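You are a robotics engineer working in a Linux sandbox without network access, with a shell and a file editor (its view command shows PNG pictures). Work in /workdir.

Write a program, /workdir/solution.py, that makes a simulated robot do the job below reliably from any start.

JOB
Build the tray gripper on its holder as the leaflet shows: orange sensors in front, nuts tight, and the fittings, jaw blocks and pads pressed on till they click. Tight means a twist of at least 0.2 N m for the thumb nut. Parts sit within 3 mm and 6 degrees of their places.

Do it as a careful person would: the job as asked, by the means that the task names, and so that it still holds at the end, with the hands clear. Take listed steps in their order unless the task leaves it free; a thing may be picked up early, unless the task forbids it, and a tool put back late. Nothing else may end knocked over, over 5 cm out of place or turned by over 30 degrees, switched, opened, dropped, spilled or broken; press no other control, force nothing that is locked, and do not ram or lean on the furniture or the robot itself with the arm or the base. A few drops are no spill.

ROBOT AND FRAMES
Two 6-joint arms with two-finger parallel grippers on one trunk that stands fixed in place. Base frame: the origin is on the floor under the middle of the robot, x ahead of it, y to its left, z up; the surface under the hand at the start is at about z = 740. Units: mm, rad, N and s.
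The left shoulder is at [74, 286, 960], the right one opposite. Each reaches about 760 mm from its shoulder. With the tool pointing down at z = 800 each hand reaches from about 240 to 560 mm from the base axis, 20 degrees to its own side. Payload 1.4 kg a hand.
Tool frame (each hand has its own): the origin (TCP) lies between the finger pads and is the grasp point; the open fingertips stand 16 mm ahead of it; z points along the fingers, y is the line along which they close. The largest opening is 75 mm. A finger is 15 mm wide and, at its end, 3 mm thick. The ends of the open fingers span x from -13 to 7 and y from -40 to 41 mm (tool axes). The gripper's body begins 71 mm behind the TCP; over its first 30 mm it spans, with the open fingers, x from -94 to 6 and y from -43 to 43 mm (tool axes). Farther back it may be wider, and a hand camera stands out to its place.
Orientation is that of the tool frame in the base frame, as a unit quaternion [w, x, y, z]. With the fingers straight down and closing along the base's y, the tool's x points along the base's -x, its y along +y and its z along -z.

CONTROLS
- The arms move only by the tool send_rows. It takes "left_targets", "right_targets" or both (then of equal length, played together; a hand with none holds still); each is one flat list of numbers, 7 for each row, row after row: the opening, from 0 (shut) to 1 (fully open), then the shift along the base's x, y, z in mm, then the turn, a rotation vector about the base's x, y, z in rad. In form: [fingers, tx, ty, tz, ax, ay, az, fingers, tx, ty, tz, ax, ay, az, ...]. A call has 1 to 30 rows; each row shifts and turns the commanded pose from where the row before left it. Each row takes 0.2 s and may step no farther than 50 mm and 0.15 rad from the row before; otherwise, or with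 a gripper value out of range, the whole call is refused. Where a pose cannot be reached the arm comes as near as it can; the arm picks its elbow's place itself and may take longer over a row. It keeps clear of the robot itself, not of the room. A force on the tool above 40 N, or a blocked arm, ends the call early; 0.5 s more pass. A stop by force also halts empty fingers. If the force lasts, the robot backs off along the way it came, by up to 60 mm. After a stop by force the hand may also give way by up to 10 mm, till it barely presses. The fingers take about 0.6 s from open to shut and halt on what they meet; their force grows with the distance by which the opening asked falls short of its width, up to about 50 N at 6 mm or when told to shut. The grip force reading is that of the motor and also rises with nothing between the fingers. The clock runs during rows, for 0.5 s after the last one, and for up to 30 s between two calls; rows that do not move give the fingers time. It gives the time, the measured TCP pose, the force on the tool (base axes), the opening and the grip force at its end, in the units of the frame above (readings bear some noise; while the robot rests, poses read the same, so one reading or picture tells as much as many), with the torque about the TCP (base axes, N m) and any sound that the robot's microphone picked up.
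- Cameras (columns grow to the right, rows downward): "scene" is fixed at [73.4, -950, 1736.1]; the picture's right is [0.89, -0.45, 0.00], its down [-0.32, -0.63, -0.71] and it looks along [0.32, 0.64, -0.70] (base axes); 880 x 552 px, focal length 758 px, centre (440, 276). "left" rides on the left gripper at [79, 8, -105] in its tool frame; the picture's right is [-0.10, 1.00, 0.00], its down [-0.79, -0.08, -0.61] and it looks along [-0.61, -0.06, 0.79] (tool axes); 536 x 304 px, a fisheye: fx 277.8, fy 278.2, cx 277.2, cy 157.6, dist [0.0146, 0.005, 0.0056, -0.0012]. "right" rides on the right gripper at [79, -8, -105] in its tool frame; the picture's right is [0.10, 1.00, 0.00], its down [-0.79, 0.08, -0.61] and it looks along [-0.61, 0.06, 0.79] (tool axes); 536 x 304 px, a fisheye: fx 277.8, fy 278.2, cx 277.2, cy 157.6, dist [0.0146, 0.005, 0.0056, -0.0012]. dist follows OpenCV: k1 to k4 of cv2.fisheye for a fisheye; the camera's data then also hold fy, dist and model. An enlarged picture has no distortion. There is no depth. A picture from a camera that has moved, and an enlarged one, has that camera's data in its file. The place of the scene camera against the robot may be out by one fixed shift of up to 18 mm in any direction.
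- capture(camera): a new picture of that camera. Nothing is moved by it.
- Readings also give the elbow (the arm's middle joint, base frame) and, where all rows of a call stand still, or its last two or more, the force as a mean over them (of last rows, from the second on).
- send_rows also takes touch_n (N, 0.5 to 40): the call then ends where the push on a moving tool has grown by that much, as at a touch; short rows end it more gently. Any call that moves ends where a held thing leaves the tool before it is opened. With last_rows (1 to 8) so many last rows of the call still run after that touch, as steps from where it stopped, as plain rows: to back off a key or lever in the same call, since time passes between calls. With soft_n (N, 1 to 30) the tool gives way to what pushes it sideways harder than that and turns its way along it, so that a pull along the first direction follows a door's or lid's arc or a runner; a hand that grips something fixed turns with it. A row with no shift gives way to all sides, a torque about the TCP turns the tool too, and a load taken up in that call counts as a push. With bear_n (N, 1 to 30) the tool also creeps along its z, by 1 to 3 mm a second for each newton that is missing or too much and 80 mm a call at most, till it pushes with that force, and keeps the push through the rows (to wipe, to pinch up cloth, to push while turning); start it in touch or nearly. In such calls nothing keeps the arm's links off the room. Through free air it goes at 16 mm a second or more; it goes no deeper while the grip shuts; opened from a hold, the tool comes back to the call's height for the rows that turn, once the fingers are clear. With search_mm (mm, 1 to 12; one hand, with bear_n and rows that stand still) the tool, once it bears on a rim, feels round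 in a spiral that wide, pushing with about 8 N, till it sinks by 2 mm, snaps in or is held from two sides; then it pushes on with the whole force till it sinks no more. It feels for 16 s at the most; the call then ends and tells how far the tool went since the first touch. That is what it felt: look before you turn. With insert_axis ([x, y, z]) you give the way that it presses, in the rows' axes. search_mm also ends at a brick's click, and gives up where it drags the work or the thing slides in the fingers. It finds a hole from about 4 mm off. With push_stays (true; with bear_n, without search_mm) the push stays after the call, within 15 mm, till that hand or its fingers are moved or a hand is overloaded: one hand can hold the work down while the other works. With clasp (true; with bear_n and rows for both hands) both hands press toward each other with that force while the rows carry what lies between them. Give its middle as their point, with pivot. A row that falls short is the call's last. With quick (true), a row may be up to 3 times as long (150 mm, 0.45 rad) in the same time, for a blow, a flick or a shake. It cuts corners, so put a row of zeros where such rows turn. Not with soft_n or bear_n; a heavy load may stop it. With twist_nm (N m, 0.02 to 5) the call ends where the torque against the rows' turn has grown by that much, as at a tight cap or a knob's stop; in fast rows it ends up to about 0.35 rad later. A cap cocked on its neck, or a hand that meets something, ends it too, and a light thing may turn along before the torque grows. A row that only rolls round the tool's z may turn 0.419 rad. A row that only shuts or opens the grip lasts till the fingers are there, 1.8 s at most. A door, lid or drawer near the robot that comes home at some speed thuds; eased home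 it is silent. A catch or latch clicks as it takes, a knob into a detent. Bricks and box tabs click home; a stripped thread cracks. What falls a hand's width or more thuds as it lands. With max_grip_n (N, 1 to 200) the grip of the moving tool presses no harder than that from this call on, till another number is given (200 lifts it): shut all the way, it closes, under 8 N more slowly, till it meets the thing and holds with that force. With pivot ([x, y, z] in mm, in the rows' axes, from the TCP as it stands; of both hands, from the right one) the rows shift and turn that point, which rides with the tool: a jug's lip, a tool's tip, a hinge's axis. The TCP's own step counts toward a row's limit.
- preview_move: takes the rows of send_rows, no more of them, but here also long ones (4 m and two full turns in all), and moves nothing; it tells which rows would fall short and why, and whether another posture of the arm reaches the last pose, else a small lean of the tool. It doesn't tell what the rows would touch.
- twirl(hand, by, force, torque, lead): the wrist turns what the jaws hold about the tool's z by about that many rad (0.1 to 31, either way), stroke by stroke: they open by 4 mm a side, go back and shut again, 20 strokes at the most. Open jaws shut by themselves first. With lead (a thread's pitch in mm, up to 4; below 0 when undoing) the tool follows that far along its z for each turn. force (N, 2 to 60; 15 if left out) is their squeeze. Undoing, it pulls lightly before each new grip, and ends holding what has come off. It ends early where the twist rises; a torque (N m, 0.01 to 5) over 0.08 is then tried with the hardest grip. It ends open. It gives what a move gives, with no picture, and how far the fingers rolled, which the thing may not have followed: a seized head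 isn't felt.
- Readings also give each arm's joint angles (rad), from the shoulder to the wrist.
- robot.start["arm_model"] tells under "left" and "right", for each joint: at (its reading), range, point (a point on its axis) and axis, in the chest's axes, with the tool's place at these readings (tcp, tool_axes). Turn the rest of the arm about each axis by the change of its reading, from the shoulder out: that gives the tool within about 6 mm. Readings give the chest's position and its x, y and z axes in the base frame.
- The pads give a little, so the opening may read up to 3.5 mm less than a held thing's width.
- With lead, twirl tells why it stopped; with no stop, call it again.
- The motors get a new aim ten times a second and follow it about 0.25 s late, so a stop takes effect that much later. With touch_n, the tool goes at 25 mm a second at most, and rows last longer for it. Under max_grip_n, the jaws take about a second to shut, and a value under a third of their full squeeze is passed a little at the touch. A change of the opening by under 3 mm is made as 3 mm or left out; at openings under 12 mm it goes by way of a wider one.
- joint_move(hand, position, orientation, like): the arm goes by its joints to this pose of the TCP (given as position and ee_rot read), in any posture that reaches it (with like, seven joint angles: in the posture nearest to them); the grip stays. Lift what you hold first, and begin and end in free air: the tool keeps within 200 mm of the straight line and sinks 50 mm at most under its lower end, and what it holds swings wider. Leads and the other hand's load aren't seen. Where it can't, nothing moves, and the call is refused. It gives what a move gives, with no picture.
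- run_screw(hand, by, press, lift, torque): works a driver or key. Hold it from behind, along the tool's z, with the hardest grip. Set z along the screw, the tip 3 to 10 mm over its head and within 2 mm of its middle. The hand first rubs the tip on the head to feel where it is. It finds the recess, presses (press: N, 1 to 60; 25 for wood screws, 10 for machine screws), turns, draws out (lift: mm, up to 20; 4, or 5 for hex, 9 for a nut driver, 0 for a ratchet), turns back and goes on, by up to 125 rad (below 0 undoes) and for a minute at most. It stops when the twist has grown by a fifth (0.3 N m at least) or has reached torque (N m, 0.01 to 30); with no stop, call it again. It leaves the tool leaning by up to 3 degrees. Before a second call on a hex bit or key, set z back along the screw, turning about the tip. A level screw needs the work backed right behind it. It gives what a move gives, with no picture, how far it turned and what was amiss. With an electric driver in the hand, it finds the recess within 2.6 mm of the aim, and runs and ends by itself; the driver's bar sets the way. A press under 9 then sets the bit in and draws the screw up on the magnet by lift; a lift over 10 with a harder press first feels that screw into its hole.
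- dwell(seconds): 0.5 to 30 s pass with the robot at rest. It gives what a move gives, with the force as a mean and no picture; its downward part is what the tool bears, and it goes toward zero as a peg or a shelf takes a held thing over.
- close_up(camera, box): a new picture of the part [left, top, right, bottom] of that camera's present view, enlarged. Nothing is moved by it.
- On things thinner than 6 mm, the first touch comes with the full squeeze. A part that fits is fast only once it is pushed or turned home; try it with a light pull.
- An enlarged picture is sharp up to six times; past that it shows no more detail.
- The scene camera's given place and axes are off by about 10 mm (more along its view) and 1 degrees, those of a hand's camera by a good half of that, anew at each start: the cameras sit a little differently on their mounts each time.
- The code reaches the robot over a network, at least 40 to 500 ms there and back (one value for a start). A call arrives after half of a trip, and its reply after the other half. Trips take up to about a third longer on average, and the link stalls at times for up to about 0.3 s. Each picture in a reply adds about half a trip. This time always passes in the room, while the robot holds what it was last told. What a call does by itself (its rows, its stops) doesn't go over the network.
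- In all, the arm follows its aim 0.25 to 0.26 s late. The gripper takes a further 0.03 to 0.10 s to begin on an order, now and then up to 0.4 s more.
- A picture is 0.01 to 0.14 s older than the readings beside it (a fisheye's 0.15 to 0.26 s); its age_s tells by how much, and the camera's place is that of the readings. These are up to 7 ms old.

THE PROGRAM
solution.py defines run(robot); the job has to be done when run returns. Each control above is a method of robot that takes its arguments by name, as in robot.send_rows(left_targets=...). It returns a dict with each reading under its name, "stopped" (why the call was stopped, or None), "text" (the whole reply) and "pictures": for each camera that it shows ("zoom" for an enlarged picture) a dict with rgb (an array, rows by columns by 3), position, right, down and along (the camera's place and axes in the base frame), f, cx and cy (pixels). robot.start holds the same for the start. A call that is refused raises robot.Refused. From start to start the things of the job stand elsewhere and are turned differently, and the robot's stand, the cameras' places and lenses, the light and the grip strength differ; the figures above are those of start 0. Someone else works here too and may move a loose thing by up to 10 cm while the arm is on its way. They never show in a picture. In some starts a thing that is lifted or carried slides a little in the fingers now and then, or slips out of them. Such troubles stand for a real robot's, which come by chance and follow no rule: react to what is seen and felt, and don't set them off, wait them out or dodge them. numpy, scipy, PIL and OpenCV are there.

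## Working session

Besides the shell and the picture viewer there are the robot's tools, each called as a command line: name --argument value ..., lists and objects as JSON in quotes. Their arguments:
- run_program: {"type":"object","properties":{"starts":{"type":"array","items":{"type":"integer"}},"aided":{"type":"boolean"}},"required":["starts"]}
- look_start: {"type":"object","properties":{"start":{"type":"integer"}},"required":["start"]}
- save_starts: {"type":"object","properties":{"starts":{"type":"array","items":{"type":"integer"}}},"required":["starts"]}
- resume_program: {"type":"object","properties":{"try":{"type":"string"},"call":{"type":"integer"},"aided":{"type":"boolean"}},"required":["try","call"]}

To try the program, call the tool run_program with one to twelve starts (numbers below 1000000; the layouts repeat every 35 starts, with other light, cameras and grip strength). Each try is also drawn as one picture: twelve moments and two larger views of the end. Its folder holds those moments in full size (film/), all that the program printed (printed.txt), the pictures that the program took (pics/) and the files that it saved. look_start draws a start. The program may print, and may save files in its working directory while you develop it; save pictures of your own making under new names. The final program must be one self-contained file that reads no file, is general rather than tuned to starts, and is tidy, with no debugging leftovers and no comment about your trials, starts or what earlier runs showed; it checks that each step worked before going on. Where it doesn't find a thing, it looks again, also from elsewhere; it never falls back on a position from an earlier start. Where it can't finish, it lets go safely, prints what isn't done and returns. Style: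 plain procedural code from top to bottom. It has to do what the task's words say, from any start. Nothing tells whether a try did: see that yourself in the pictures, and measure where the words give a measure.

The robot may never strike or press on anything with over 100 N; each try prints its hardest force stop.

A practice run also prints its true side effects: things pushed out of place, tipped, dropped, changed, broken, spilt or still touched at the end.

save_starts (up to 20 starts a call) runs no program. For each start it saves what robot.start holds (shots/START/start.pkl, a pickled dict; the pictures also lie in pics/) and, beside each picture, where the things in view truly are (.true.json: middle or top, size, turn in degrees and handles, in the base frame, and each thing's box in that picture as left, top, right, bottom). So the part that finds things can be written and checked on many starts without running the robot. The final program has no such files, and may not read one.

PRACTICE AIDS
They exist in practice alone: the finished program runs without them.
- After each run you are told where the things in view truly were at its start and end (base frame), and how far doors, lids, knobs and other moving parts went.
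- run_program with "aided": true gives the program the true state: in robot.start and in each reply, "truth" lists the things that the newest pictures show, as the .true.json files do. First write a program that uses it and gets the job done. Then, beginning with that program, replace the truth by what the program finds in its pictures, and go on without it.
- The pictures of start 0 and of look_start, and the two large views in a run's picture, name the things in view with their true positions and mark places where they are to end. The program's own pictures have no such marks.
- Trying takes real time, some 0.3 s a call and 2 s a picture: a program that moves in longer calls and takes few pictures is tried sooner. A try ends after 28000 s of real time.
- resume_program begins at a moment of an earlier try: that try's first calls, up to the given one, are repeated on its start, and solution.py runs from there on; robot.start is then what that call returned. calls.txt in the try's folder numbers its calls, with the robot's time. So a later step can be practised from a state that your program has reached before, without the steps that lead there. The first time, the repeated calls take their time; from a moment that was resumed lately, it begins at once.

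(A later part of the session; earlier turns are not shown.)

```bash
cd /workdir; cat src/80_work.py
```

```text
# ---------------------------------------------------------------------------------- taking and leaving parts

def still_there(pic, thing):
    """Takes in a close look at a part that is about to be gripped; forgets its place if it has gone."""
    if observe(pic, thing, [play(thing, (4, 4, 1), 4) if thing["on"] is None else play(thing, 1, 1.5)]):
        return True
    if thing["on"] is None:
        forget(thing)
        recognise(pic, [thing["kind"]])
    return False


def hold(arm, thing, leg):
    """Takes in that the fingers have shut on a part, which centres it and squares it to their faces."""
    attach(thing, arm, leg["spin"])
    A = adjoint(leg["grip"])
    loosen(thing, A @ spread(np.zeros(3), (.25, 2, .25), (2.5, .6, 2.5)) @ A.T)
    B = adjoint(inverse(leg["grip"]))
    correct_relation(thing, arm, inverse(leg["grip"]), B.T @ np.diag([0, .15 ** -2, 0, (.3 * DEG) ** -2, 0, (.3 * DEG) ** -2]) @ B)
    arm.update(holds=thing, width=leg["width"], slack=min(leg["slack"], 1))
    loosen(thing, play(thing, 8 * abs(leg["skew"]) * np.r_[1, 1, 0], (0, 0, abs(leg["skew"]) / 2 / DEG)))


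def back_off(arm):
    glide(arm, pose(arm) @ shift(-BACK_OFF * Z), rest=2)


def take(thing, leg):
    """Grips a part as planned and lifts it free. Tells whether the hand holds it."""
    arm, opening = leg["arm"], opening_for(leg["width"], leg["skew"])
    planned = pose(thing) @ leg["spin"] @ leg["grip"]
    if not travel(arm, planned @ shift(-BACK_OFF * Z), opening):
        return False
    pic = look_at(arm, np.vstack([corners_of(thing), pose(arm)[:3, 3]]), [thing])
    if not still_there(pic, thing) or thing["on"] is None and turn_over(pic, thing):
        return False
    tool = pose(thing) @ leg["spin"] @ leg["grip"]
    if length(tool[:3, 3] - planned[:3, 3]) > 2.5:
        if not np.isfinite(tool_costs(arm["name"], tool[None], opening, way_out_of(thing), bodies(but=[thing]), leg["slack"] + .5)[0]):
            return False
        glide(arm, tool @ shift(-.8 * BACK_OFF * Z))
    if (glide(arm, tool @ shift(-2 * Z), 10)["stopped"]
            or not still_there(look_at(arm, np.vstack([corners_of(thing), pose(arm)[:3, 3]]), [thing]), thing)):
        back_off(arm)
        return False
    creep(arm, pose(thing) @ leg["spin"] @ leg["grip"], .8)
    way_out = way_out_of(thing)
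    set_jaws(arm, 0)
    if not -4.5 < arm["gap"] - leg["width"] < 1.5 + 25 * abs(leg["skew"]):
        set_jaws(arm, opening)
        back_off(arm)
        return False
    hold(arm, thing, leg)
    glide(arm, shift(way_out) @ pose(arm), 10, rest=0)
    return arm["holds"] is thing and check_load(arm, pose(arm)[:3, 3], arm)


def let_go(arm, on=None):
    """Opens the fingers, and backs off the part that they held."""
    thing, arm["holds"] = arm["holds"], None
    attach(thing, on)
    set_jaws(arm, opening_for(arm["width"]))
    back_off(arm)


def tool_for(arm, T):
    """The tool frames that bring the held part to T."""
    return T @ inverse(relation(arm["holds"], arm)[0])


def leaving_costs(arm, places, way_out):
    """What it costs to leave the held part, as it now sits in the fingers, at these frames."""
    return tool_costs(arm["name"], tool_for(arm, places), opening_for(arm["width"]), way_out, bodies(but=[arm["holds"]]), arm["slack"] + 1)


def slips(arm):
    """The covariances of a short slide of the held part between the fingers, and of a long one downward."""
    A, down = adjoint(inverse(relation(arm["holds"], arm)[0])), np.r_[pose(arm)[2, :3] * [1, 0, 1], 0, 0, 0]
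    short = spread(np.zeros(3), (2.5, .1, 2.5), (.3, 6, .3))
    return [A @ covariance @ A.T for covariance in (short, 2 * short + 100 * np.outer(down, down))]


def check_load(arm, points, viewer, trusted=False):
    """Lets an arm's camera look at the held part and at these points near it. Tells whether the part showed."""
    thing, eye = arm["holds"], pose(viewer["camera"])[:3, 3]
    if thing is None or viewer is not arm and hidden(eye, corners_of(thing), bodies([thing]) + [(hand_shape(arm["gap"]), pose(arm))]).mean() > .8:
        return False
    pic = look_at(viewer, np.vstack([corners_of(thing), corners_of(thing) - 10 * Z, points]), least=70 if viewer is arm else 45)
    loosen(thing, slips(arm)[0] / 150)
    return observe(pic, thing, [] if trusted else slips(arm))


def set_down(arm, target):
    """Sets the held part down on the table at that frame. Tells whether it did."""
    thing = arm["holds"]
    if not (travel(arm, tool_for(arm, shift(30 * Z) @ target)) or arm["holds"] and travel(arm, tool_for(arm, shift(20 * Z) @ target))):
        return False
    check_load(arm, target[:3, 3], arm)
    if not np.isfinite(leaving_costs(arm, target[None], 20 * Z)[0]):
        return False
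    glide(arm, tool_for(arm, shift(4 * Z) @ target), 10, rest=0)
    if arm["holds"]:
        push(arm, -9 * Z, 4, 2.5)
    if arm["holds"] is None:
        return False
    let_go(arm)
    put(thing, None, resting(thing["kind"], target, *middle(thing)[:2]), np.eye(6))
    put(thing, None, pose(thing), play(thing, (2, 2, .3), (.3, .3, 2)))
    return True


def put_away(arm):
    """Sets the held part down wherever it can. Tells whether the hand is empty."""
    thing = arm["holds"]
    kind, spots = thing["kind"], free_spots(thing)
    ways = LAYOVERS[kind] + [(rest, 12) for rest in KINDS[kind]["rests"]]
    places = np.array([resting(kind, about(Z, yaw * DEG) @ rest, *spot) for rest, _ in ways for spot in spots for yaw in range(0, 360, 30)])
    spins = spins_of(kind)[::2 if KINDS[kind]["sides"] > 2 else 1]
    prices = np.repeat([price for _, price in ways], len(places) // len(ways) * len(spins)) + 0.
    places = (places[:, None] @ spins).reshape(-1, 4, 4)
    for _ in range(4):
        costs = leaving_costs(arm, places, 30 * Z) + prices
        best = costs.argmin()
        if not np.isfinite(costs[best]) or set_down(arm, places[best]) or arm["holds"] is None:
            break
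        prices += 4 * (length(places[:, :2, 3] - places[best, :2, 3]) < 60)
    return arm["holds"] is None


# ---------------------------------------------------------------------------------- putting parts in

def mouth_of(step):
    """Points round the place at which a part enters its seat."""
    return apply(seat_of(step), np.array([[-12, -12, 0], [12, 12, 0]]) + KINDS[step["kind"]]["travel"] * Z)


def height_over(step, thing):
    """How far a part still has to go into its seat."""
    return (inverse(seat_of(step)) @ pose(thing))[2, 3]


def clicked(step):
    return step["kind"] in CLICKING and world["clicks"] > step["clicks"]


def bring(arm, step):
    """Takes the held part to its seat and looks at both from two sides. Gives the spin that it is to go in with, or None."""
    spins = spins_of(step["kind"], True)
    for _ in range(2):
        if arm["holds"] is None:
            return None
        turned = angle_between(pose(arm["holds"]), seat_of(step) @ spins)
        costs = leaving_costs(arm, seat_of(step) @ spins, way_to(step)) + .3 * turned
        if not np.isfinite(costs.min()):
            return None
        place = seat_of(step) @ spins[costs.argmin()]
        beyond = next((b for b in (26, 19) if np.isfinite(leaving_costs(arm, place[None], way_to(step, b))[0])), 12)
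        if not travel(arm, tool_for(arm, shift(way_to(step, beyond)) @ place)):
            return None
        seen = check_load(arm, mouth_of(step), arm)
        if ((check_load(arm, mouth_of(step), other_arm(arm), seen) or seen)
                and np.isfinite(leaving_costs(arm, (seat_of(step) @ spins[costs.argmin()])[None], way_to(step))[0])):
            return spins[costs.argmin()]
    return None


def aim(arm, step, spin):
    """Sets the held part close before the mouth of its seat, and takes its bearings there."""
    thing, depth = arm["holds"], KINDS[step["kind"]]["travel"]
    if height_over(step, thing) < depth + 14 or miss(arm, tool_for(arm, seat_of(step) @ shift(height_over(step, thing) * Z) @ spin))[0] > 4:
        glide(arm, tool_for(arm, shift(way_to(step, 10)) @ seat_of(step) @ spin))
    if arm["holds"]:
        glide(arm, tool_for(arm, shift(way_to(step, 3.5)) @ seat_of(step) @ spin))
        check_load(arm, mouth_of(step), arm)


def push_in(arm, step, force):
    """Pushes the held part along its seat's axis. Gives how far it still has to go."""
    thing = arm["holds"]
    if thing is None:
        return np.inf
    push(arm, -seat_of(step)[:3, 2] * (height_over(step, thing) + 4 + 1.2 * force), force, 3 if force < 10 else 4.5)
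    shake(arm, 0, force / 20)
    return height_over(step, thing)


def lean_in(arm, step, force, ahead=0., wiggle=0.):
    """Presses the held part along its seat's axis. Gives how far it still has to go."""
    if arm["holds"]:
        lean(arm, -force * seat_of(step)[:3, 2], pose(arm["holds"])[:3, 3], ahead, wiggle)
    return height_over(step, arm["holds"]) if arm["holds"] else np.inf


def find_mouth(arm, step, spin):
    """Tries the held part at the mouth of its seat and then round it. Tells whether it went in."""
    depth = KINDS[step["kind"]]["travel"]
    for aside in [0 * X, 0 * X, *(1.7 * about(Z, np.r_[0, 2, 4, 1, 3, 5] * np.pi / 3)[:, :3, 0])]:
        if arm["holds"] and height_over(step, arm["holds"]) < depth + .5:
            glide(arm, shift(way_to(step, 3 - height_over(step, arm["holds"]))) @ pose(arm), rest=0)
        if arm["holds"] is None:
            return False
        creep(arm, tool_for(arm, seat_of(step) @ shift(aside + (depth + 2) * Z) @ spin), .6, relation(arm["holds"], arm)[0][:3, 3])
        if lean_in(arm, step, 6, 4, 4) < depth - 3.2:
            return True
    return False


def slide_in(arm, step):
    """Slides the held part into its seat as far as it goes lightly, and eases it where it sticks. Tells whether it got there."""
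    deep_enough, stalls = KINDS[step["kind"]].get("resists", 0) + 1.8, 0
    height = push_in(arm, step, 6)
    while arm["holds"] and height > deep_enough and stalls < 3 and not clicked(step):
        if stalls == 1:
            send(arm, rest=2, bear_n=9, search_mm=8, insert_axis=(-seat_of(step)[:3, 2]).tolist())
        else:
            lean_in(arm, step, 10 + 2 * stalls, wiggle=3)
        before, height = height, push_in(arm, step, 6)
        stalls += height > before - 2
    return arm["holds"] is not None and (height <= deep_enough or clicked(step))


def look_at_seat(arm, thing, step, views=0):
    """Looks at a part that is on its seat; if need be also with the other camera, and from more places. Tells whether it showed."""
    doubts = [spread(np.zeros(3), (.8, .8, high), 3) for high in (4, KINDS[step["kind"]]["travel"] / 2)]
    doubts, been = [without_spin(step["kind"], doubt) for doubt in doubts], [pose(arm["camera"])[:3, 3]]
    for i in range(2 + views):
        viewer = (arm, other_arm(arm))[i] if i < 2 else go_and_see(corners_of(thing), been, [thing])
        if viewer and observe(look_at(viewer, corners_of(thing), [thing], 70 if i == 0 else 45), thing, doubts[:1 + (i > 1)]):
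            return True
    return False


def find_on_seat(arm, thing, step, spin=np.eye(4)):
    """Looks how a part that was let go sits on its seat, and forgets its place if it is not there. Tells whether it is."""
    depth = np.clip(height_over(step, thing), 0, KINDS[step["kind"]].get("thread", 0))
    sigma = spread(np.zeros(3), (.25, .25, .5), KINDS[step["kind"]].get("play", (1, 1, .6)))
    put(thing, step["on"], step["seat"] @ shift(depth * Z) @ spin, without_spin(step["kind"], sigma))
    if not (look_at_seat(arm, thing, step, 3) or clicked(step)):
        forget(thing)
    elif step["kind"] != "nut":
        attach(thing, step["on"], inverse(spin))
    return thing["known"]


def nut_strokes(thing, step):
    """The best arm to turn a nut with, and the tool's frames in the seat's from the start to the end of a stroke."""
    grips, costs = grips_of("nut"), station_costs(thing, seat_of(step), 8 * Z, True)
    totals = np.cumsum([np.roll(costs, k, axis=-1) for k in range(14)], axis=0)
    counts = np.arange(14)[:, None, None, None]
    costs = totals / (counts + 1) + grips["costs"][:, None] + 50 / (counts + 1e-3)
    count, hand, grip, first = np.unravel_index(costs[2:].argmin(), costs[2:].shape)
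    if not np.isfinite(costs[2:].min()):
        return None, None
    angles = (first - np.linspace(0, count + 2, 2 * count + 5)) * 15 * DEG
    return world[HANDS[hand]], about(Z, angles) @ grips["frames"][grip]


def nut_readings(arm, step, tools, height):
    return [reading_for(arm, seat_of(step) @ shift(height * Z) @ T) for T in tools]


def run_down(arm, step, tools, height, press):
    """Turns a nut down by quick strokes, by up to two turns and not all the way."""
    gain = (len(tools) - 1) * 7.5 / 360 * PITCH
    tools = tools[np.linspace(0, len(tools) - 1, (len(tools) + 1) // 3 + 1).round().astype(int)]
    for _ in range(int(np.clip(height - .4, gain, 2.2 * PITCH) / gain + 1e-6)):
        turning = [arm["read"]] + nut_readings(arm, step, tools[1:], height - press)
        height -= gain
        send(arm, turning + turning[-1:] * 2 + nut_readings(arm, step, tools[-2::-1], height), shut=range(len(turning) + 1), quick=True)


def twist_home(arm, step, tools, height):
    """Turns a nut on by slow strokes. Tells whether it resisted twice in a row."""
    opening, stops = arm["opening"] * 75, 0
    for _ in range(int(100 / len(tools)) + 2):
        set_jaws(arm, 0)
        stopped = send(arm, nut_readings(arm, step, tools[1::1], height), twist_nm=.3 + .1 * (stops > 0))["stopped"]
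        stops = stops + 1 if stopped and "torque" in stopped else 0
        set_jaws(arm, opening)
        here = np.argmin([miss(arm, seat_of(step) @ T)[1] for T in tools])
        height = max(height - here * 7.5 / 360 * PITCH, 0)
        send(arm, nut_readings(arm, step, [*tools[here:0:-2], tools[0]], height), quick=True)
        if stops == 2:
            return True
    return False


def tighten(thing, step):
    """Screws down a nut that is on its stud. Tells whether it is tight."""
    arm, tools = nut_strokes(thing, step)
    if arm is None or not travel(arm, seat_of(step) @ shift(height_over(step, thing) * Z) @ tools[0] @ shift(-BACK_OFF * Z), 39):
        return False
    before, tight = np.inf, False
    for _ in range(10):
        loosen(thing, spread(np.zeros(3), (.1, .1, 1), (.2, .2, 15)))
        if not look_at_seat(arm, thing, step):
            break
        height = height_over(step, thing)
        if tight and height < .7:
            back_off(arm)
            return True
        creep(arm, seat_of(step) @ shift(height * Z) @ tools[0], 1.5)
        if height > 1:
            run_down(arm, step, tools, height, 2 * (height > 4 and not .3 < before - height < 4))
        tight, before = height <= 1 and twist_home(arm, step, tools, height), height
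    back_off(arm)
    return False


def press_on_top(thing, step, forces):
    """Presses on a part that is on its seat with the shut fingertips, ever harder till it clicks."""
    axis, top = seat_of(step)[:3, 2], SHAPES[step["kind"]]["high"][2]
    tools = np.array([shift((top + 4) * Z) @ about(Z, yaw * DEG) @ about(Y, (180 - tilt) * DEG) @ shift(-16 * Z - 5 * np.sign(tilt) * X)
                      for yaw in range(0, 360, 15) for tilt in range(-54, 64, 9)])
    costs = np.array([tool_costs(hand, pose(thing) @ tools, 0., 12 * axis, bodies(but=[thing]), 1) + 6 * (1 + tools[:, 2, 2]) for hand in HANDS])
    hand, best = np.unravel_index(costs.argmin(), costs.shape)
    arm = world[HANDS[hand]]
    if not np.isfinite(costs.min()) or not travel(arm, shift(12 * axis) @ pose(thing) @ tools[best], 0):
        return
    observe(look_at(arm, corners_of(thing), [thing]), thing)
    creep(arm, pose(thing) @ tools[best], 1.)
    push(arm, -(height_over(step, thing) + 12) * axis, 5)
    for force in forces:
        if not clicked(step):
            lean(arm, -force * axis, apply(pose(thing), top * Z))
    glide(arm, shift(25 * axis) @ pose(thing) @ tools[best], rest=2)
    find_on_seat(arm, thing, step)


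def install(arm, step):
    """Puts the held part into its seat and lets go. Tells whether it is there."""
    thing, tip, step["clicks"] = arm["holds"], relation(arm["holds"], arm)[0][:3, 3], world["clicks"]
    for _ in range(3):
        spin = bring(arm, step) if arm["holds"] else None
        if spin is None:
            break
        aim(arm, step, spin)
        find_mouth(arm, step, spin)
        if slide_in(arm, step):
            for force in PRESSES if step["kind"] in CLICKING else ():
                if not clicked(step):
                    lean_in(arm, step, force)
            if arm["holds"]:
                let_go(arm, step["on"])
                return find_on_seat(arm, thing, step, spin)
        if arm["holds"]:
            glide(arm, shift(way_to(step, 14 - height_over(step, thing))) @ pose(arm), 8)
    if arm["holds"] or length(apply(pose(arm), tip) - mouth_of(step).mean(0)) > 20 + KINDS[step["kind"]]["travel"]:
        return False
    set_jaws(arm, opening_for(arm["width"]))
    back_off(arm)
    put(thing, step["on"], step["seat"] @ shift(KINDS[step["kind"]].get("thread", 0) * Z), np.eye(6))
    return find_on_seat(arm, thing, step)


def make_fast(thing, step):
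    """Tightens a nut, or presses on a part that is not yet home. Tells whether all is well with the part."""
    if step["kind"] == "nut":
        return tighten(thing, step) or thing["known"] and tighten(thing, step)
    for tries in range(3):
        if clicked(step) if step["kind"] in CLICKING else thing["known"] and height_over(step, thing) < 2.1:
            return True
        if tries < 2 and thing["known"] and height_over(step, thing) < KINDS[step["kind"]]["travel"] - 2:
            press_on_top(thing, step, PRESSES[1:] if step["kind"] in CLICKING else PRESSES[:1])
    return False
```

```bash
cd /workdir; cat src/50_vision.py
```

```text
# ---------------------------------------------------------------------------------- pictures

def project(pic, points):
    """The pixels of points in the camera's frame."""
    xy, z = points[..., :2], points[..., 2:]
    if "dist" not in pic:
        return xy / np.maximum(z, 1) * pic["f"] + pic["centre"]
    r = length(xy)[..., None] + 1e-9
    angle = np.arctan2(r, z)
    return xy / r * angle * np.polyval([*pic["dist"][::-1], 1], angle * angle) * pic["f"] + pic["centre"]


def rays(pic, pixels):
    """The directions, in the camera's frame, in which pixels look."""
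    xy = (pixels - pic["centre"]) / pic["f"]
    if "dist" not in pic:
        return unit(np.c_[xy, np.ones(len(xy))])
    r = angle = length(xy) + 1e-9
    for _ in range(4):
        angle = r / np.polyval([*pic["dist"][::-1], 1], angle * angle)
    return np.c_[xy * (np.sin(angle) / r)[:, None], np.cos(angle)]


def lens_of(data):
    lens = {"f": np.array([data["f"], data.get("fy", data["f"])]), "centre": np.array([data["cx"], data["cy"]]) - .5,
            "size": np.array(data["rgb"].shape[1::-1])}
    return {**lens, "dist": np.array(data["dist"])} if data.get("model") == "fisheye" else lens


def camera_frame(data):
    return square_frame(np.array([data["right"], data["down"], data["along"]]).T, data["position"])


def colour_maps(arm, rgb):
    """Which pixels have which colour, judged against the table's green."""
    logs = np.log(cv2.GaussianBlur(rgb, (0, 0), 1.) + 4)
    a, b, level = logs[..., 0] - logs[..., 1], logs[..., 2] - logs[..., 1], logs.mean(2)
    table = (np.abs(a - arm["green"][0]) < .09) & (np.abs(b - arm["green"][1]) < .09) & (level > 3.4)
    if table.mean() > .08:
        arm["green"] = np.array([np.median(values[table]) for values in (a, b, level)])
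    a, b, level = a - arm["green"][0] - .24, b - arm["green"][1] - .14, level - arm["green"][2]
    dull = (np.abs(a) < .3) & (np.abs(b) < .33)
    grey = dull & (a > -.14)
    dark = dull & (level < -.55) & ((a > -.14) | (level < -1.))
    return np.stack([(np.abs(a + .24) < .1) & (np.abs(b + .14) < .14) & ~dark, grey, dark, grey & (level > -.5),
                     (b > .2) & (a < -.1) | (b > .35), (b < -.45) & (a < .45), (b < -.4) & (a > .33),
                     (a > .5) & (b > -.45)], axis=-1).astype(np.float32)


def edge_maps(smooth):
    """How surely an edge runs through each pixel, for eight directions."""
    gx, gy = (cv2.Sobel(smooth, cv2.CV_32F, *order) / 8 for order in ((1, 0), (0, 1)))
    xx, xy, yy = ((p * q).sum(2) for p, q in ((gx, gx), (gx, gy), (gy, gy)))
    noise = float(np.sqrt(np.median((xx + yy)[::4, ::4])))
    across = [np.sqrt(np.abs(xx * c * c + xy * (2 * c * s) + yy * s * s))
              for k in range(8) for c, s in [(float(np.cos(k * np.pi / 8)), float(np.sin(k * np.pi / 8)))]]
    sure = np.stack([np.maximum(across[k] - 1.5 * across[k - 4] - noise, 0) for k in range(8)], axis=-1)
    return sure / (sure + 2), noise


def read_picture(arm, data):
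    """Prepares a picture of an arm's camera, and takes over the arm's reading from it."""
    arm["read"] = camera_frame(data) @ inverse(arm["camera"]["base"])
    rgb = np.asarray(data["rgb"], np.float32)
    smooth = cv2.GaussianBlur(16 * np.sqrt(rgb + 4), (0, 0), .8)
    edges, noise = edge_maps(smooth)
    pic = {**lens_of(data), "arm": arm, "smooth": smooth, "noise": noise, "hand": hand_shape(arm["gap"]),
           "other hand": hand_shape(other_arm(arm)["gap"]), "edges": [edges], "colours": [colour_maps(arm, rgb)]}
    for _ in range(5):
        pic["edges"].append(cv2.GaussianBlur(cv2.dilate(pic["edges"][-1], np.ones((3, 3)))[::2, ::2], (3, 3), .7))
        pic["colours"].append(cv2.pyrDown(pic["colours"][-1]))
    return pic


def inside(pic, pixels, border=3):
    return ((pixels > border) & (pixels < pic["size"] - 1 - border)).all(-1)


def look_up(maps, level, pixels, channels):
    values = maps[level]
    column, row = (np.clip(pixels[..., i] / 2 ** level + .5, 0, values.shape[1 - i] - 1).astype(int) for i in (0, 1))
    return values[row, column, channels]


def hidden(eye, points, blockers, shrink=.3):
    """Which points cannot be seen from the eye."""
    hit = np.zeros(len(points), bool)
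    for body, T in blockers:
        start, way = apply(inverse(T), eye), (points - eye) @ T[:3, :3]
        t = np.clip(way @ (body["middle"] - start) / (way * way).sum(1), 0, 1)
        near = np.flatnonzero(~hit & (length(start + t[:, None] * way - body["middle"]) < body["radius"] - shrink))
        for planes in body["planes"] if len(near) else ():
            rate = way[near] @ planes[:, :3].T + 1e-9
            t = -(planes[:, :3] @ start + planes[:, 3] + shrink) / rate
            enter, leave = np.where(rate < 0, t, 0).max(1), np.where(rate > 0, t, 1).min(1)
            hit[near] |= np.maximum(enter, 0) < np.minimum(leave, 1)
    return hit


def outline(body, eye):
    """The edge points of a shape that face the eye, with their directions."""
    edges = body["edges"]
    sight = unit(eye - edges[:, :3])
    rows = [edges[np.maximum((sight * edges[:, 6:9]).sum(1), (sight * edges[:, 9:]).sum(1)) > .1, :6]]
    for foot, top, radius in ((r[:3], r[3:6], r[6]) for r in body["rods"]):
        axis, count = unit(top - foot), int(np.clip(length(top - foot) / 1.5, 3, 14))
        away = eye - foot - axis * ((eye - foot) @ axis)
        cosine = radius / length(away)
        for side in (-1, 1) if length(away) > .2 * length(eye - foot) and cosine < 1 else ():
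            out = cosine * unit(away) + side * np.sqrt(1 - cosine ** 2) * np.cross(axis, unit(away))
            points = foot + radius * out + np.outer((np.arange(count) + .5) / count, top - foot)
            rows.append(np.c_[points, np.tile(axis, (count, 1))])
    rows = np.vstack(rows)
    return rows[:, :3], rows[:, 3:]


def coloured(body, up):
    """The patches of a shape that have a known colour when that direction is up."""
    patches = body["patches"].copy()
    patches[(patches[:, 6] == METAL) & (patches[:, 3:6] @ up > .9), 6] = GREY
    return patches[patches[:, 6] < METAL]


def hands_in(pic):
    return [(pic["hand"], pose(pic["arm"])), (pic["other hand"], pose(other_arm(pic["arm"])))]


def in_view(pic, body, C, blockers):
    """The edge points (with directions) and the patches of a shape, at C from the camera, that the picture shows."""
    camera = pose(pic["arm"]["camera"])
    T, eye = camera @ C, inverse(C)[:3, 3]
    points, directions = outline(body, eye)
    patches = coloured(body, T[2, :3])
    patches = patches[(unit(eye - patches[:, :3]) * patches[:, 3:6]).sum(1) > .2]
    every = np.vstack([points, patches[:, :3]])
    seen = inside(pic, project(pic, apply(C, every))) & (apply(C, every)[:, 2] > 10)
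    seen[seen] = ~hidden(camera[:3, 3], apply(T, every[seen]), blockers + [(body, T)])
    if body is not pic["hand"]:
        seen[seen] = ~hidden(camera[:3, 3], apply(T, every[seen]), hands_in(pic), -.7)
    return points[seen[:len(points)]], directions[seen[:len(points)]], patches[seen[len(points):]]


def image_edges(pic, C, points, directions):
    """The pixels of edge points, their normals, and how the pixels move with a twist of the thing."""
    pixels = project(pic, apply(C, points))
    slopes = np.stack([project(pic, apply(C, points + .01 * e)) - pixels for e in (X, Y, Z)], axis=-1) / .01
    along = unit((slopes @ directions[:, :, None])[..., 0])
    moves = np.concatenate([slopes, np.cross(points[:, None], slopes)], axis=-1)
    return pixels, along[:, ::-1] * [-1, 1], moves


def search(pic, C, covariance, points, directions, patches):
    """The twist at which edges and colours agree best, found by a swarm that narrows step by step."""
    random = world["random"]
    keep = random.permutation(len(points))[:110]
    points, directions, patches = points[keep], directions[keep], patches[random.permutation(len(patches))[:50]]
    _, normals, moves = image_edges(pic, C, points, directions)
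    stiffness, prior = np.einsum("nij,nik->jk", moves, moves) / len(points), np.linalg.inv(covariance)
    scale = np.sqrt(np.trace(stiffness @ covariance))
    turns = np.round(np.arctan2(normals[:, 1], normals[:, 0]) * 8 / np.pi).astype(int) % 8
    every, colours = np.vstack([points, patches[:, :3]]), patches[:, 6].astype(int)
    swarm = 1.4 * random.standard_normal((900, 6)) @ np.linalg.cholesky(covariance).T
    swarm[:300] *= random.random((300, 1))
    while True:
        scale *= .55
        level = int(np.clip(np.log2(scale / 1.3), 0, 5))
        pixels = project(pic, apply(C @ twist(swarm), every))
        score = look_up(pic["edges"], level, pixels[:, :len(points)], turns).mean(1) - .002 * (swarm @ prior * swarm).sum(1)
        if len(patches):
            score += .6 * look_up(pic["colours"], max(level - 1, 0), pixels[:, len(points):], colours).sum(1) / (len(patches) + 2)
        best = swarm[np.argsort(-score)[:25]]
        if scale < 1.2:
            return best[0]
        jitter = np.linalg.cholesky(np.linalg.inv(2 * prior + stiffness / (.4 * scale) ** 2))
        swarm = np.vstack([best, best[(25 * random.random(275) ** 2).astype(int)] + random.standard_normal((275, 6)) @ jitter.T])


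def edge_peaks(pic, pixels, normals, reach):
    """Where, along each normal, the picture has edges, and how strong they are."""
    steps = np.arange(-reach - 1, reach + 1.01, .5)
    profile = 0
    for aside in (-1.5, 0, 1.5):
        at = (pixels[:, None] + steps[:, None] * normals[:, None] + aside * normals[:, None, ::-1] * [1, -1]).astype(np.float32)
        profile = profile + cv2.remap(pic["smooth"], at[..., 0], at[..., 1], cv2.INTER_CUBIC, borderMode=cv2.BORDER_REPLICATE) / 3
    slope = length(profile[:, 2:] - profile[:, :-2])
    before, here, after = slope[:, :-2], slope[:, 1:-1], slope[:, 2:]
    peak = (here >= before) & (here > after) & (here > .8 + 1.5 * pic["noise"])
    return steps[2:-2] + .25 * (before - after) / np.minimum(before - 2 * here + after, -1e-6), np.where(peak, np.minimum(here, 20), 0)


def match(pic, body, start, covariance, blockers):
    """Fits a shape to a picture, from the frame start in the camera's. None if too little of it is in view."""
    view = in_view(pic, body, start, blockers)
    if len(view[0]) < 12:
        return None
    covariance = covariance + spread(body["middle"], .1, .1)
    C = start @ twist(search(pic, start, covariance, *view))
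    points, directions, patches = in_view(pic, body, C, blockers)
    if len(points) < 12:
        return None
    distance = length(apply(C, points.mean(0)))
    blur = max(.55, .12 * pic["f"][0] / distance)
    prior, rows = np.linalg.inv(4 * covariance), np.arange(len(points))
    for width in (3 * blur, 2 * blur, 1.3 * blur, blur):
        pixels, normals, moves = image_edges(pic, C, points, directions)
        offsets, strengths = edge_peaks(pic, pixels, normals, np.ceil(2.5 * width))
        J, step, so_far = np.einsum("ni,nij->nj", normals, moves), np.zeros(6), untwist(inverse(start) @ C)
        for _ in range(3):
            chosen = (strengths / (1 + ((offsets - (J @ step)[:, None]) / width) ** 2)).argmax(1)
            found, offset = strengths[rows, chosen] > 0, offsets[rows, chosen]
            weights = found / (1 + ((offset - J @ step) / width) ** 2) ** 2 / (2 * blur) ** 2
            weight = J.T @ (J * weights[:, None])
            step = np.linalg.solve(weight + prior, J.T @ (weights * offset) - prior @ so_far)
        C = C @ twist(step)
    hits = found & (np.abs(offset - J @ step) < 1.5 * blur)
    agree = look_up(pic["colours"], 0, project(pic, apply(C, patches[:, :3])), patches[:, 6].astype(int))

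    # The shape itself is not exact, which limits what one picture can tell.
    size, slack = np.sqrt(points.var(0).sum()), .06 + .25 * distance / pic["f"][0]
    sight = unit(inverse(C)[:3, 3] - points.mean(0))
    floor = spread(points.mean(0), slack, 1.5 * slack / size / DEG)
    floor[:3, :3] += np.outer(sight, sight) * (distance * slack / size) ** 2
    damping = np.linalg.inv(np.eye(6) + weight @ floor)
    weight, pull = damping @ weight, damping @ (J.T @ (weights * (offset - J @ step)))
    off = pull + weight @ untwist(inverse(start) @ C)
    surprise = off @ np.linalg.pinv(weight + weight @ covariance @ weight, 1e-9, True) @ off
    return {"C": C, "weight": (weight + weight.T) / 2, "pull": pull, "surprise": surprise, "count": len(points),
            "edges": hits.mean(), "colours": (agree.sum() + 1) / (len(agree) + 1), "scale": distance / pic["f"][0]}


def convincing(fit, edges=.5):
    return fit is not None and (fit["edges"] > edges and fit["count"] * (fit["edges"] - .3) > 5
                                and fit["colours"] > (.35 if fit["count"] * (fit["edges"] - .75) > 4 else .6))


def merit(fit, T=np.eye(4)):
    """How well a fit of a thing at T explains the picture; upright is the more likely."""
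    return fit["count"] * (fit["edges"] - .5) + 15 * fit["colours"] + 3 * T[2, 2] if fit else -np.inf


def try_fit(pic, thing, at=slice(0), doubt=np.zeros((0, 0))):
    """Fits a thing where it is thought to be; doubt is a further covariance of the errors at."""
    C, H = relation(thing, pic["arm"]["camera"])
    return match(pic, SHAPES[thing["kind"]], C, H @ world["P"] @ H.T + H[:, at] @ doubt @ H[:, at].T, bodies(but=[thing]))


def accept(pic, thing, fit):
    correct_relation(thing, pic["arm"]["camera"], fit["C"], fit["weight"], fit["pull"])
    thing["seen"] = world["pictures"]


def observe(pic, thing, doubts=(), at=None):
    """Takes in what a picture shows of a thing, even if its place (or the errors at) changed by one of these covariances."""
    fit, at, change = try_fit(pic, thing), at or thing["at"], 0.
    for doubt in doubts:
        plausible = convincing(fit) and fit["surprise"] < 14
        if plausible and convincing(fit, .85):
            break
        other = try_fit(pic, thing, at, doubt)
        if convincing(other) and (merit(other) - merit(fit)) / (2 + .04 * other["count"]) > (1 if plausible else -1):
            fit, change = other, doubt
    if not convincing(fit) or fit["surprise"] > 30:
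        return False
    world["P"][at, at] += change
    accept(pic, thing, fit)
    return True


def observe_fingers(pic):
    """The fingers in the picture tell how the camera sits on the hand."""
    arm = pic["arm"]
    C, H = relation(arm, arm["camera"])
    load = [(SHAPES[arm["holds"]["kind"]], pose(arm["holds"]))] if arm["holds"] else []
    fit = match(pic, pic["hand"], C, H @ world["P"] @ H.T, load)
    if not convincing(fit, .6):
        return False
    accept(pic, arm, fit)
    return True


def take_bearings(pic, but=()):
    """Takes in the things that stand firm in a picture, the largest first."""
    view, count = inverse(pose(pic["arm"]["camera"])), 0
    for thing in sorted(things(), key=lambda t: (t["kind"] not in FIXTURES, -SHAPES[t["kind"]]["radius"])):
        body = SHAPES[thing["kind"]]
        if thing["kind"] == "leaflet" or any(thing is b for b in but) or thing["on"] and thing["on"]["kind"] == "hand":
            continue
        corners = apply(view @ pose(thing), body["edges"][::4, :3])
        large = body["radius"] * pic["f"][0] / length(corners.mean(0)) > 30
        if count < 5 and large and (inside(pic, project(pic, corners)) & (corners[:, 2] > 10)).mean() > .25:
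            count += observe(pic, thing, [] if count else [np.diag(16 * WOBBLE ** 2)], wobble_of(pic["arm"]))
    return count


# ---------------------------------------------------------------------------------- finding things

def table_points(pic, pixels, height=0.):
    """Where the rays of pixels meet a level at that height over the table."""
    camera = pose(pic["arm"]["camera"])
    way = rays(pic, pixels) @ camera[:3, :3].T
    return camera[:3, 3] + way * ((TABLE + height - camera[2, 3]) / np.minimum(way[:, 2], -.05))[:, None]


def open_pixels(pic):
    """A mask of the pixels in which no known thing shows (1), and which also lie on the table nearby (2)."""
    width, height = pic["size"]
    grid = np.stack(np.meshgrid(np.arange(1.5, width, 4.), np.arange(1.5, height, 4.)), axis=-1)
    points, eye = table_points(pic, grid.reshape(-1, 2)), pose(pic["arm"]["camera"])[:3, 3]
    free = ~(hidden(eye, points, bodies(), -3.) | hidden(eye, points, hands_in(pic), -2.))
    free = (free * (1 + (length(points - eye) < 600))).reshape(grid.shape[:2]).astype(np.uint8)
    free = cv2.erode(cv2.resize(free, (width, height), interpolation=cv2.INTER_NEAREST), np.ones((3, 3)))
    green, top = cv2.erode((pic["colours"][0][..., GREEN] > 0).astype(np.uint8), np.ones((5, 5))), np.ones_like(free)
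    if green.any():
        cv2.fillConvexPoly(top, cv2.convexHull(cv2.findNonZero(green)), 2)
    return np.minimum(free, top)


def blobs(pic, mask):
    """The connected spots of a mask, largest first: their pixels and their area on the table."""
    count, labels, stats, centres = cv2.connectedComponentsWithStats(mask.astype(np.uint8))
    scales = length(table_points(pic, centres, 15) - pose(pic["arm"]["camera"])[:3, 3]) / pic["f"][0]
    areas = stats[:, 4] * scales ** 2
    return [(np.argwhere(labels == i)[:, ::-1].astype(float), areas[i])
            for i in np.argsort(-areas) if i and stats[i, 4] >= 6 and areas[i] > 8]


def guess(pic, kind, rest, pixels, area, free):
    """Lays a thing on a spot in many ways, and gives the frame whose colours agree best, with their share."""
    body, random = FILLED.get(kind, SHAPES[kind]), world["random"]
    base = resting(kind, rest)
    patches = coloured(body, base[2, :3])
    points, normals, colours = apply(base, patches[:, :3]), patches[:, 3:6] @ base[:3, :3].T, patches[:, 6].astype(int)
    colours[(colours == GREY) & (kind != "holder")] = KINDS[kind]["colour"] if kind in ("head", "plate") else GREY
    seeds = points[(colours == KINDS[kind]["colour"]) & (normals[:, 2] > -.1)]
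    count = int(np.clip(2 * area, 600, 2500))
    seeds = seeds[random.integers(len(seeds), size=count)]
    yaws = about(Z, random.uniform(-1, 1, count) * (.3 if kind == "leaflet" else np.pi))
    targets = table_points(pic, pixels[random.integers(len(pixels), size=count)], seeds[:, 2] - TABLE)
    places = shift(targets) @ yaws @ shift(-seeds)
    keep = random.permutation(np.flatnonzero(normals[:, 2] > -.1))[:70]
    view = inverse(pose(pic["arm"]["camera"])) @ places
    spots = apply(view, points[keep])
    facing = (unit(spots) * (normals[keep] @ np.swapaxes(view[:, :3, :3], 1, 2))).sum(-1) < -.2
    at = project(pic, spots)
    known = (look_up([free[..., None]], 0, at, 0) > 0) & inside(pic, at)
    agree = np.where(known, look_up(pic["colours"], 0, at, colours[keep]), .5)
    share = (agree * facing).sum(1) / (facing.sum(1) + .2)
    return places[share.argmax()] @ base, share.max()


def stands_alone(pic, body, T, free):
    """The share of green round a thing's outline, as far as nothing known is there."""
    corners = project(pic, apply(inverse(pose(pic["arm"]["camera"])) @ T, body["corners"]))
    mask = np.zeros_like(free)
    cv2.fillConvexPoly(mask, cv2.convexHull(corners.round().astype(np.int32)), 1)
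    around = (cv2.dilate(mask, np.ones((13, 13))) - cv2.dilate(mask, np.ones((5, 5)))) * (free > 0)
    return (pic["colours"][0][..., GREEN] * around).sum() / (around.sum() + 1e-9)


def has_room(pic, body, T):
    """Whether a shape at T is mostly within the picture and runs through nothing else."""
    points = apply(T, np.vstack([body["edges"][::2, :3], body["patches"][::2, :3]]))
    shown = inside(pic, project(pic, apply(inverse(pose(pic["arm"]["camera"])), points))).mean()
    return shown > .55 and all(distance_to(other, apply(inverse(U), points)).min() > -4 for other, U in bodies())


def try_place(pic, thing, T, reach):
    """Fits a thing that may rest on the table within reach of T."""
    body = FILLED.get(thing["kind"], SHAPES[thing["kind"]])
    put(thing, None, T, np.eye(6))
    put(thing, None, T, play(thing, (60, 60, .3), (.3, .3, 12)))
    C, H = relation(thing, pic["arm"]["camera"])
    sight = unit(inverse(C)[:3, 3] - body["middle"])
    across = np.c_[np.eye(3) - np.outer(sight, sight), np.zeros((3, 3))] @ adjoint(shift(-body["middle"])) / reach
    covariance = np.linalg.inv(np.linalg.inv(H @ world["P"] @ H.T + 1e-9 * np.eye(6)) + across.T @ across)
    fit = match(pic, body, C, covariance, bodies(but=[thing]))
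    thing["known"] = False
    if fit:
        level = np.c_[T[:2, :3], np.zeros((2, 3))]
        fit["pinned"] = np.linalg.eigvalsh(level @ fit["weight"] @ level.T)[0] > .1
        fit["T"] = T
    return fit


def settle(pic, thing, fit):
    """Makes a fit from try_place the thing's place."""
    put(thing, None, fit["T"], np.eye(6))
    loose = thing["kind"] not in FIXTURES
    put(thing, None, fit["T"], play(thing, (60, 60, .3 if loose else .1), (.3, .3, 30) if loose else (.05, .05, 30)))
    accept(pic, thing, fit)
    attach(thing, None)
    for kind, T in KIT.get(thing["kind"], ()):
        part = next(t for t in world["things"] if t["kind"] == kind and not t["known"])
        sigma = {"plate": ((.4, .4, .1), (1.5, .3, .3)), "pin": ((.3, .3, .5), (1.2, .7, 0))}.get(kind, ((.25, .25, .1), (.7, .7, 0)))
        put(part, thing, T, spread(KINDS[kind]["travel"] / 2 * Z, *sigma))


def turn_over(pic, thing):
    """Changes a part's frame by a half turn if the picture is the better explained by that. Tells whether it did."""
    body, C = SHAPES[thing["kind"]], relation(thing, pic["arm"]["camera"])[0]
    flips = [np.eye(4)] + [shift(body["middle"]) @ about(axis, np.pi) @ shift(-body["middle"]) for axis in FLIPS.get(thing["kind"], ())]
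    if len(flips) == 1:
        return False
    merits = [merit(match(pic, body, C @ F, spread(body["middle"], .4, .3), bodies(but=[thing])), pose(thing) @ F) for F in flips]
    best = np.argmax(merits - 4. * (np.arange(len(flips)) > 0))
    attach(thing, thing["on"], flips[best])
    return best > 0


def identify(pic, thing, pixels, area, free):
    """The best way in which a spot can be that thing, or None."""
    kind, fits = thing["kind"], []
    body = FILLED.get(kind, SHAPES[kind])
    for rest in KINDS[kind]["rests"]:
        T, share = guess(pic, kind, rest, pixels, area, free)
        centre = apply(T, body["middle"] * (kind not in FIXTURES))
        for yaw in {"stand": (0, 90), "holder": (0, 180), "rack": (0, 180)}.get(kind, (0,)) if share > .65 else ():
            fits.append(try_place(pic, thing, shift(centre) @ about(Z, yaw * DEG) @ shift(-centre) @ T, 2 + .06 * body["radius"]))
    camera = pose(pic["arm"]["camera"])
    fits = [fit for fit in fits if convincing(fit, .85 if kind == "leaflet" else .55) and fit["colours"] > .7 and fit["pinned"]
            and (kind in FIXTURES or has_room(pic, body, camera @ fit["C"]) and stands_alone(pic, body, camera @ fit["C"], free) > .6)]
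    return max(fits, key=lambda fit: merit(fit, fit["T"]), default=None)


SPOT_AREAS = {"holder": (200, 3e3), "rack": (20, 2e3), "block": (30, 600), "leaflet": (4e3, 1e6), "stand": (3e3, 4e4),
              "head": (1200, 3e4), "adapter": (2500, 3e4), "jaw": (700, 2e4), "nut": (200, 3e3), "pad": (400, 1.5e4),
              "buffer": (100, 1e3), "sensor": (60, 800), "fitting": (25, 400), "pin": (70, 600), "plate": (1500, 2e4),
              "dowel": (8, 400)}


def recognise(pic, kinds):
    """Looks in a picture for the things of these kinds whose place is not known. Gives the open pixels that are left."""
    free = open_pixels(pic)
    for kind in kinds:
        colour = pic["colours"][0][..., KINDS[kind]["colour"]] > 0
        tried = np.zeros(free.shape, bool)
        while thing := next((t for t in world["things"] if t["kind"] == kind and not t["known"]), None):
            low, high = SPOT_AREAS[kind]
            spot = next(((p, a) for p, a in blobs(pic, colour & ~tried & (free > 1)) if low < a < high), None)
            if spot is None:
                break
            fit = identify(pic, thing, *spot, free)
            if fit:
                settle(pic, thing, fit)
                turn_over(pic, thing)
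                free = open_pixels(pic)
            else:
                tried[tuple(spot[0].astype(int).T[::-1])] = True
    return free
```

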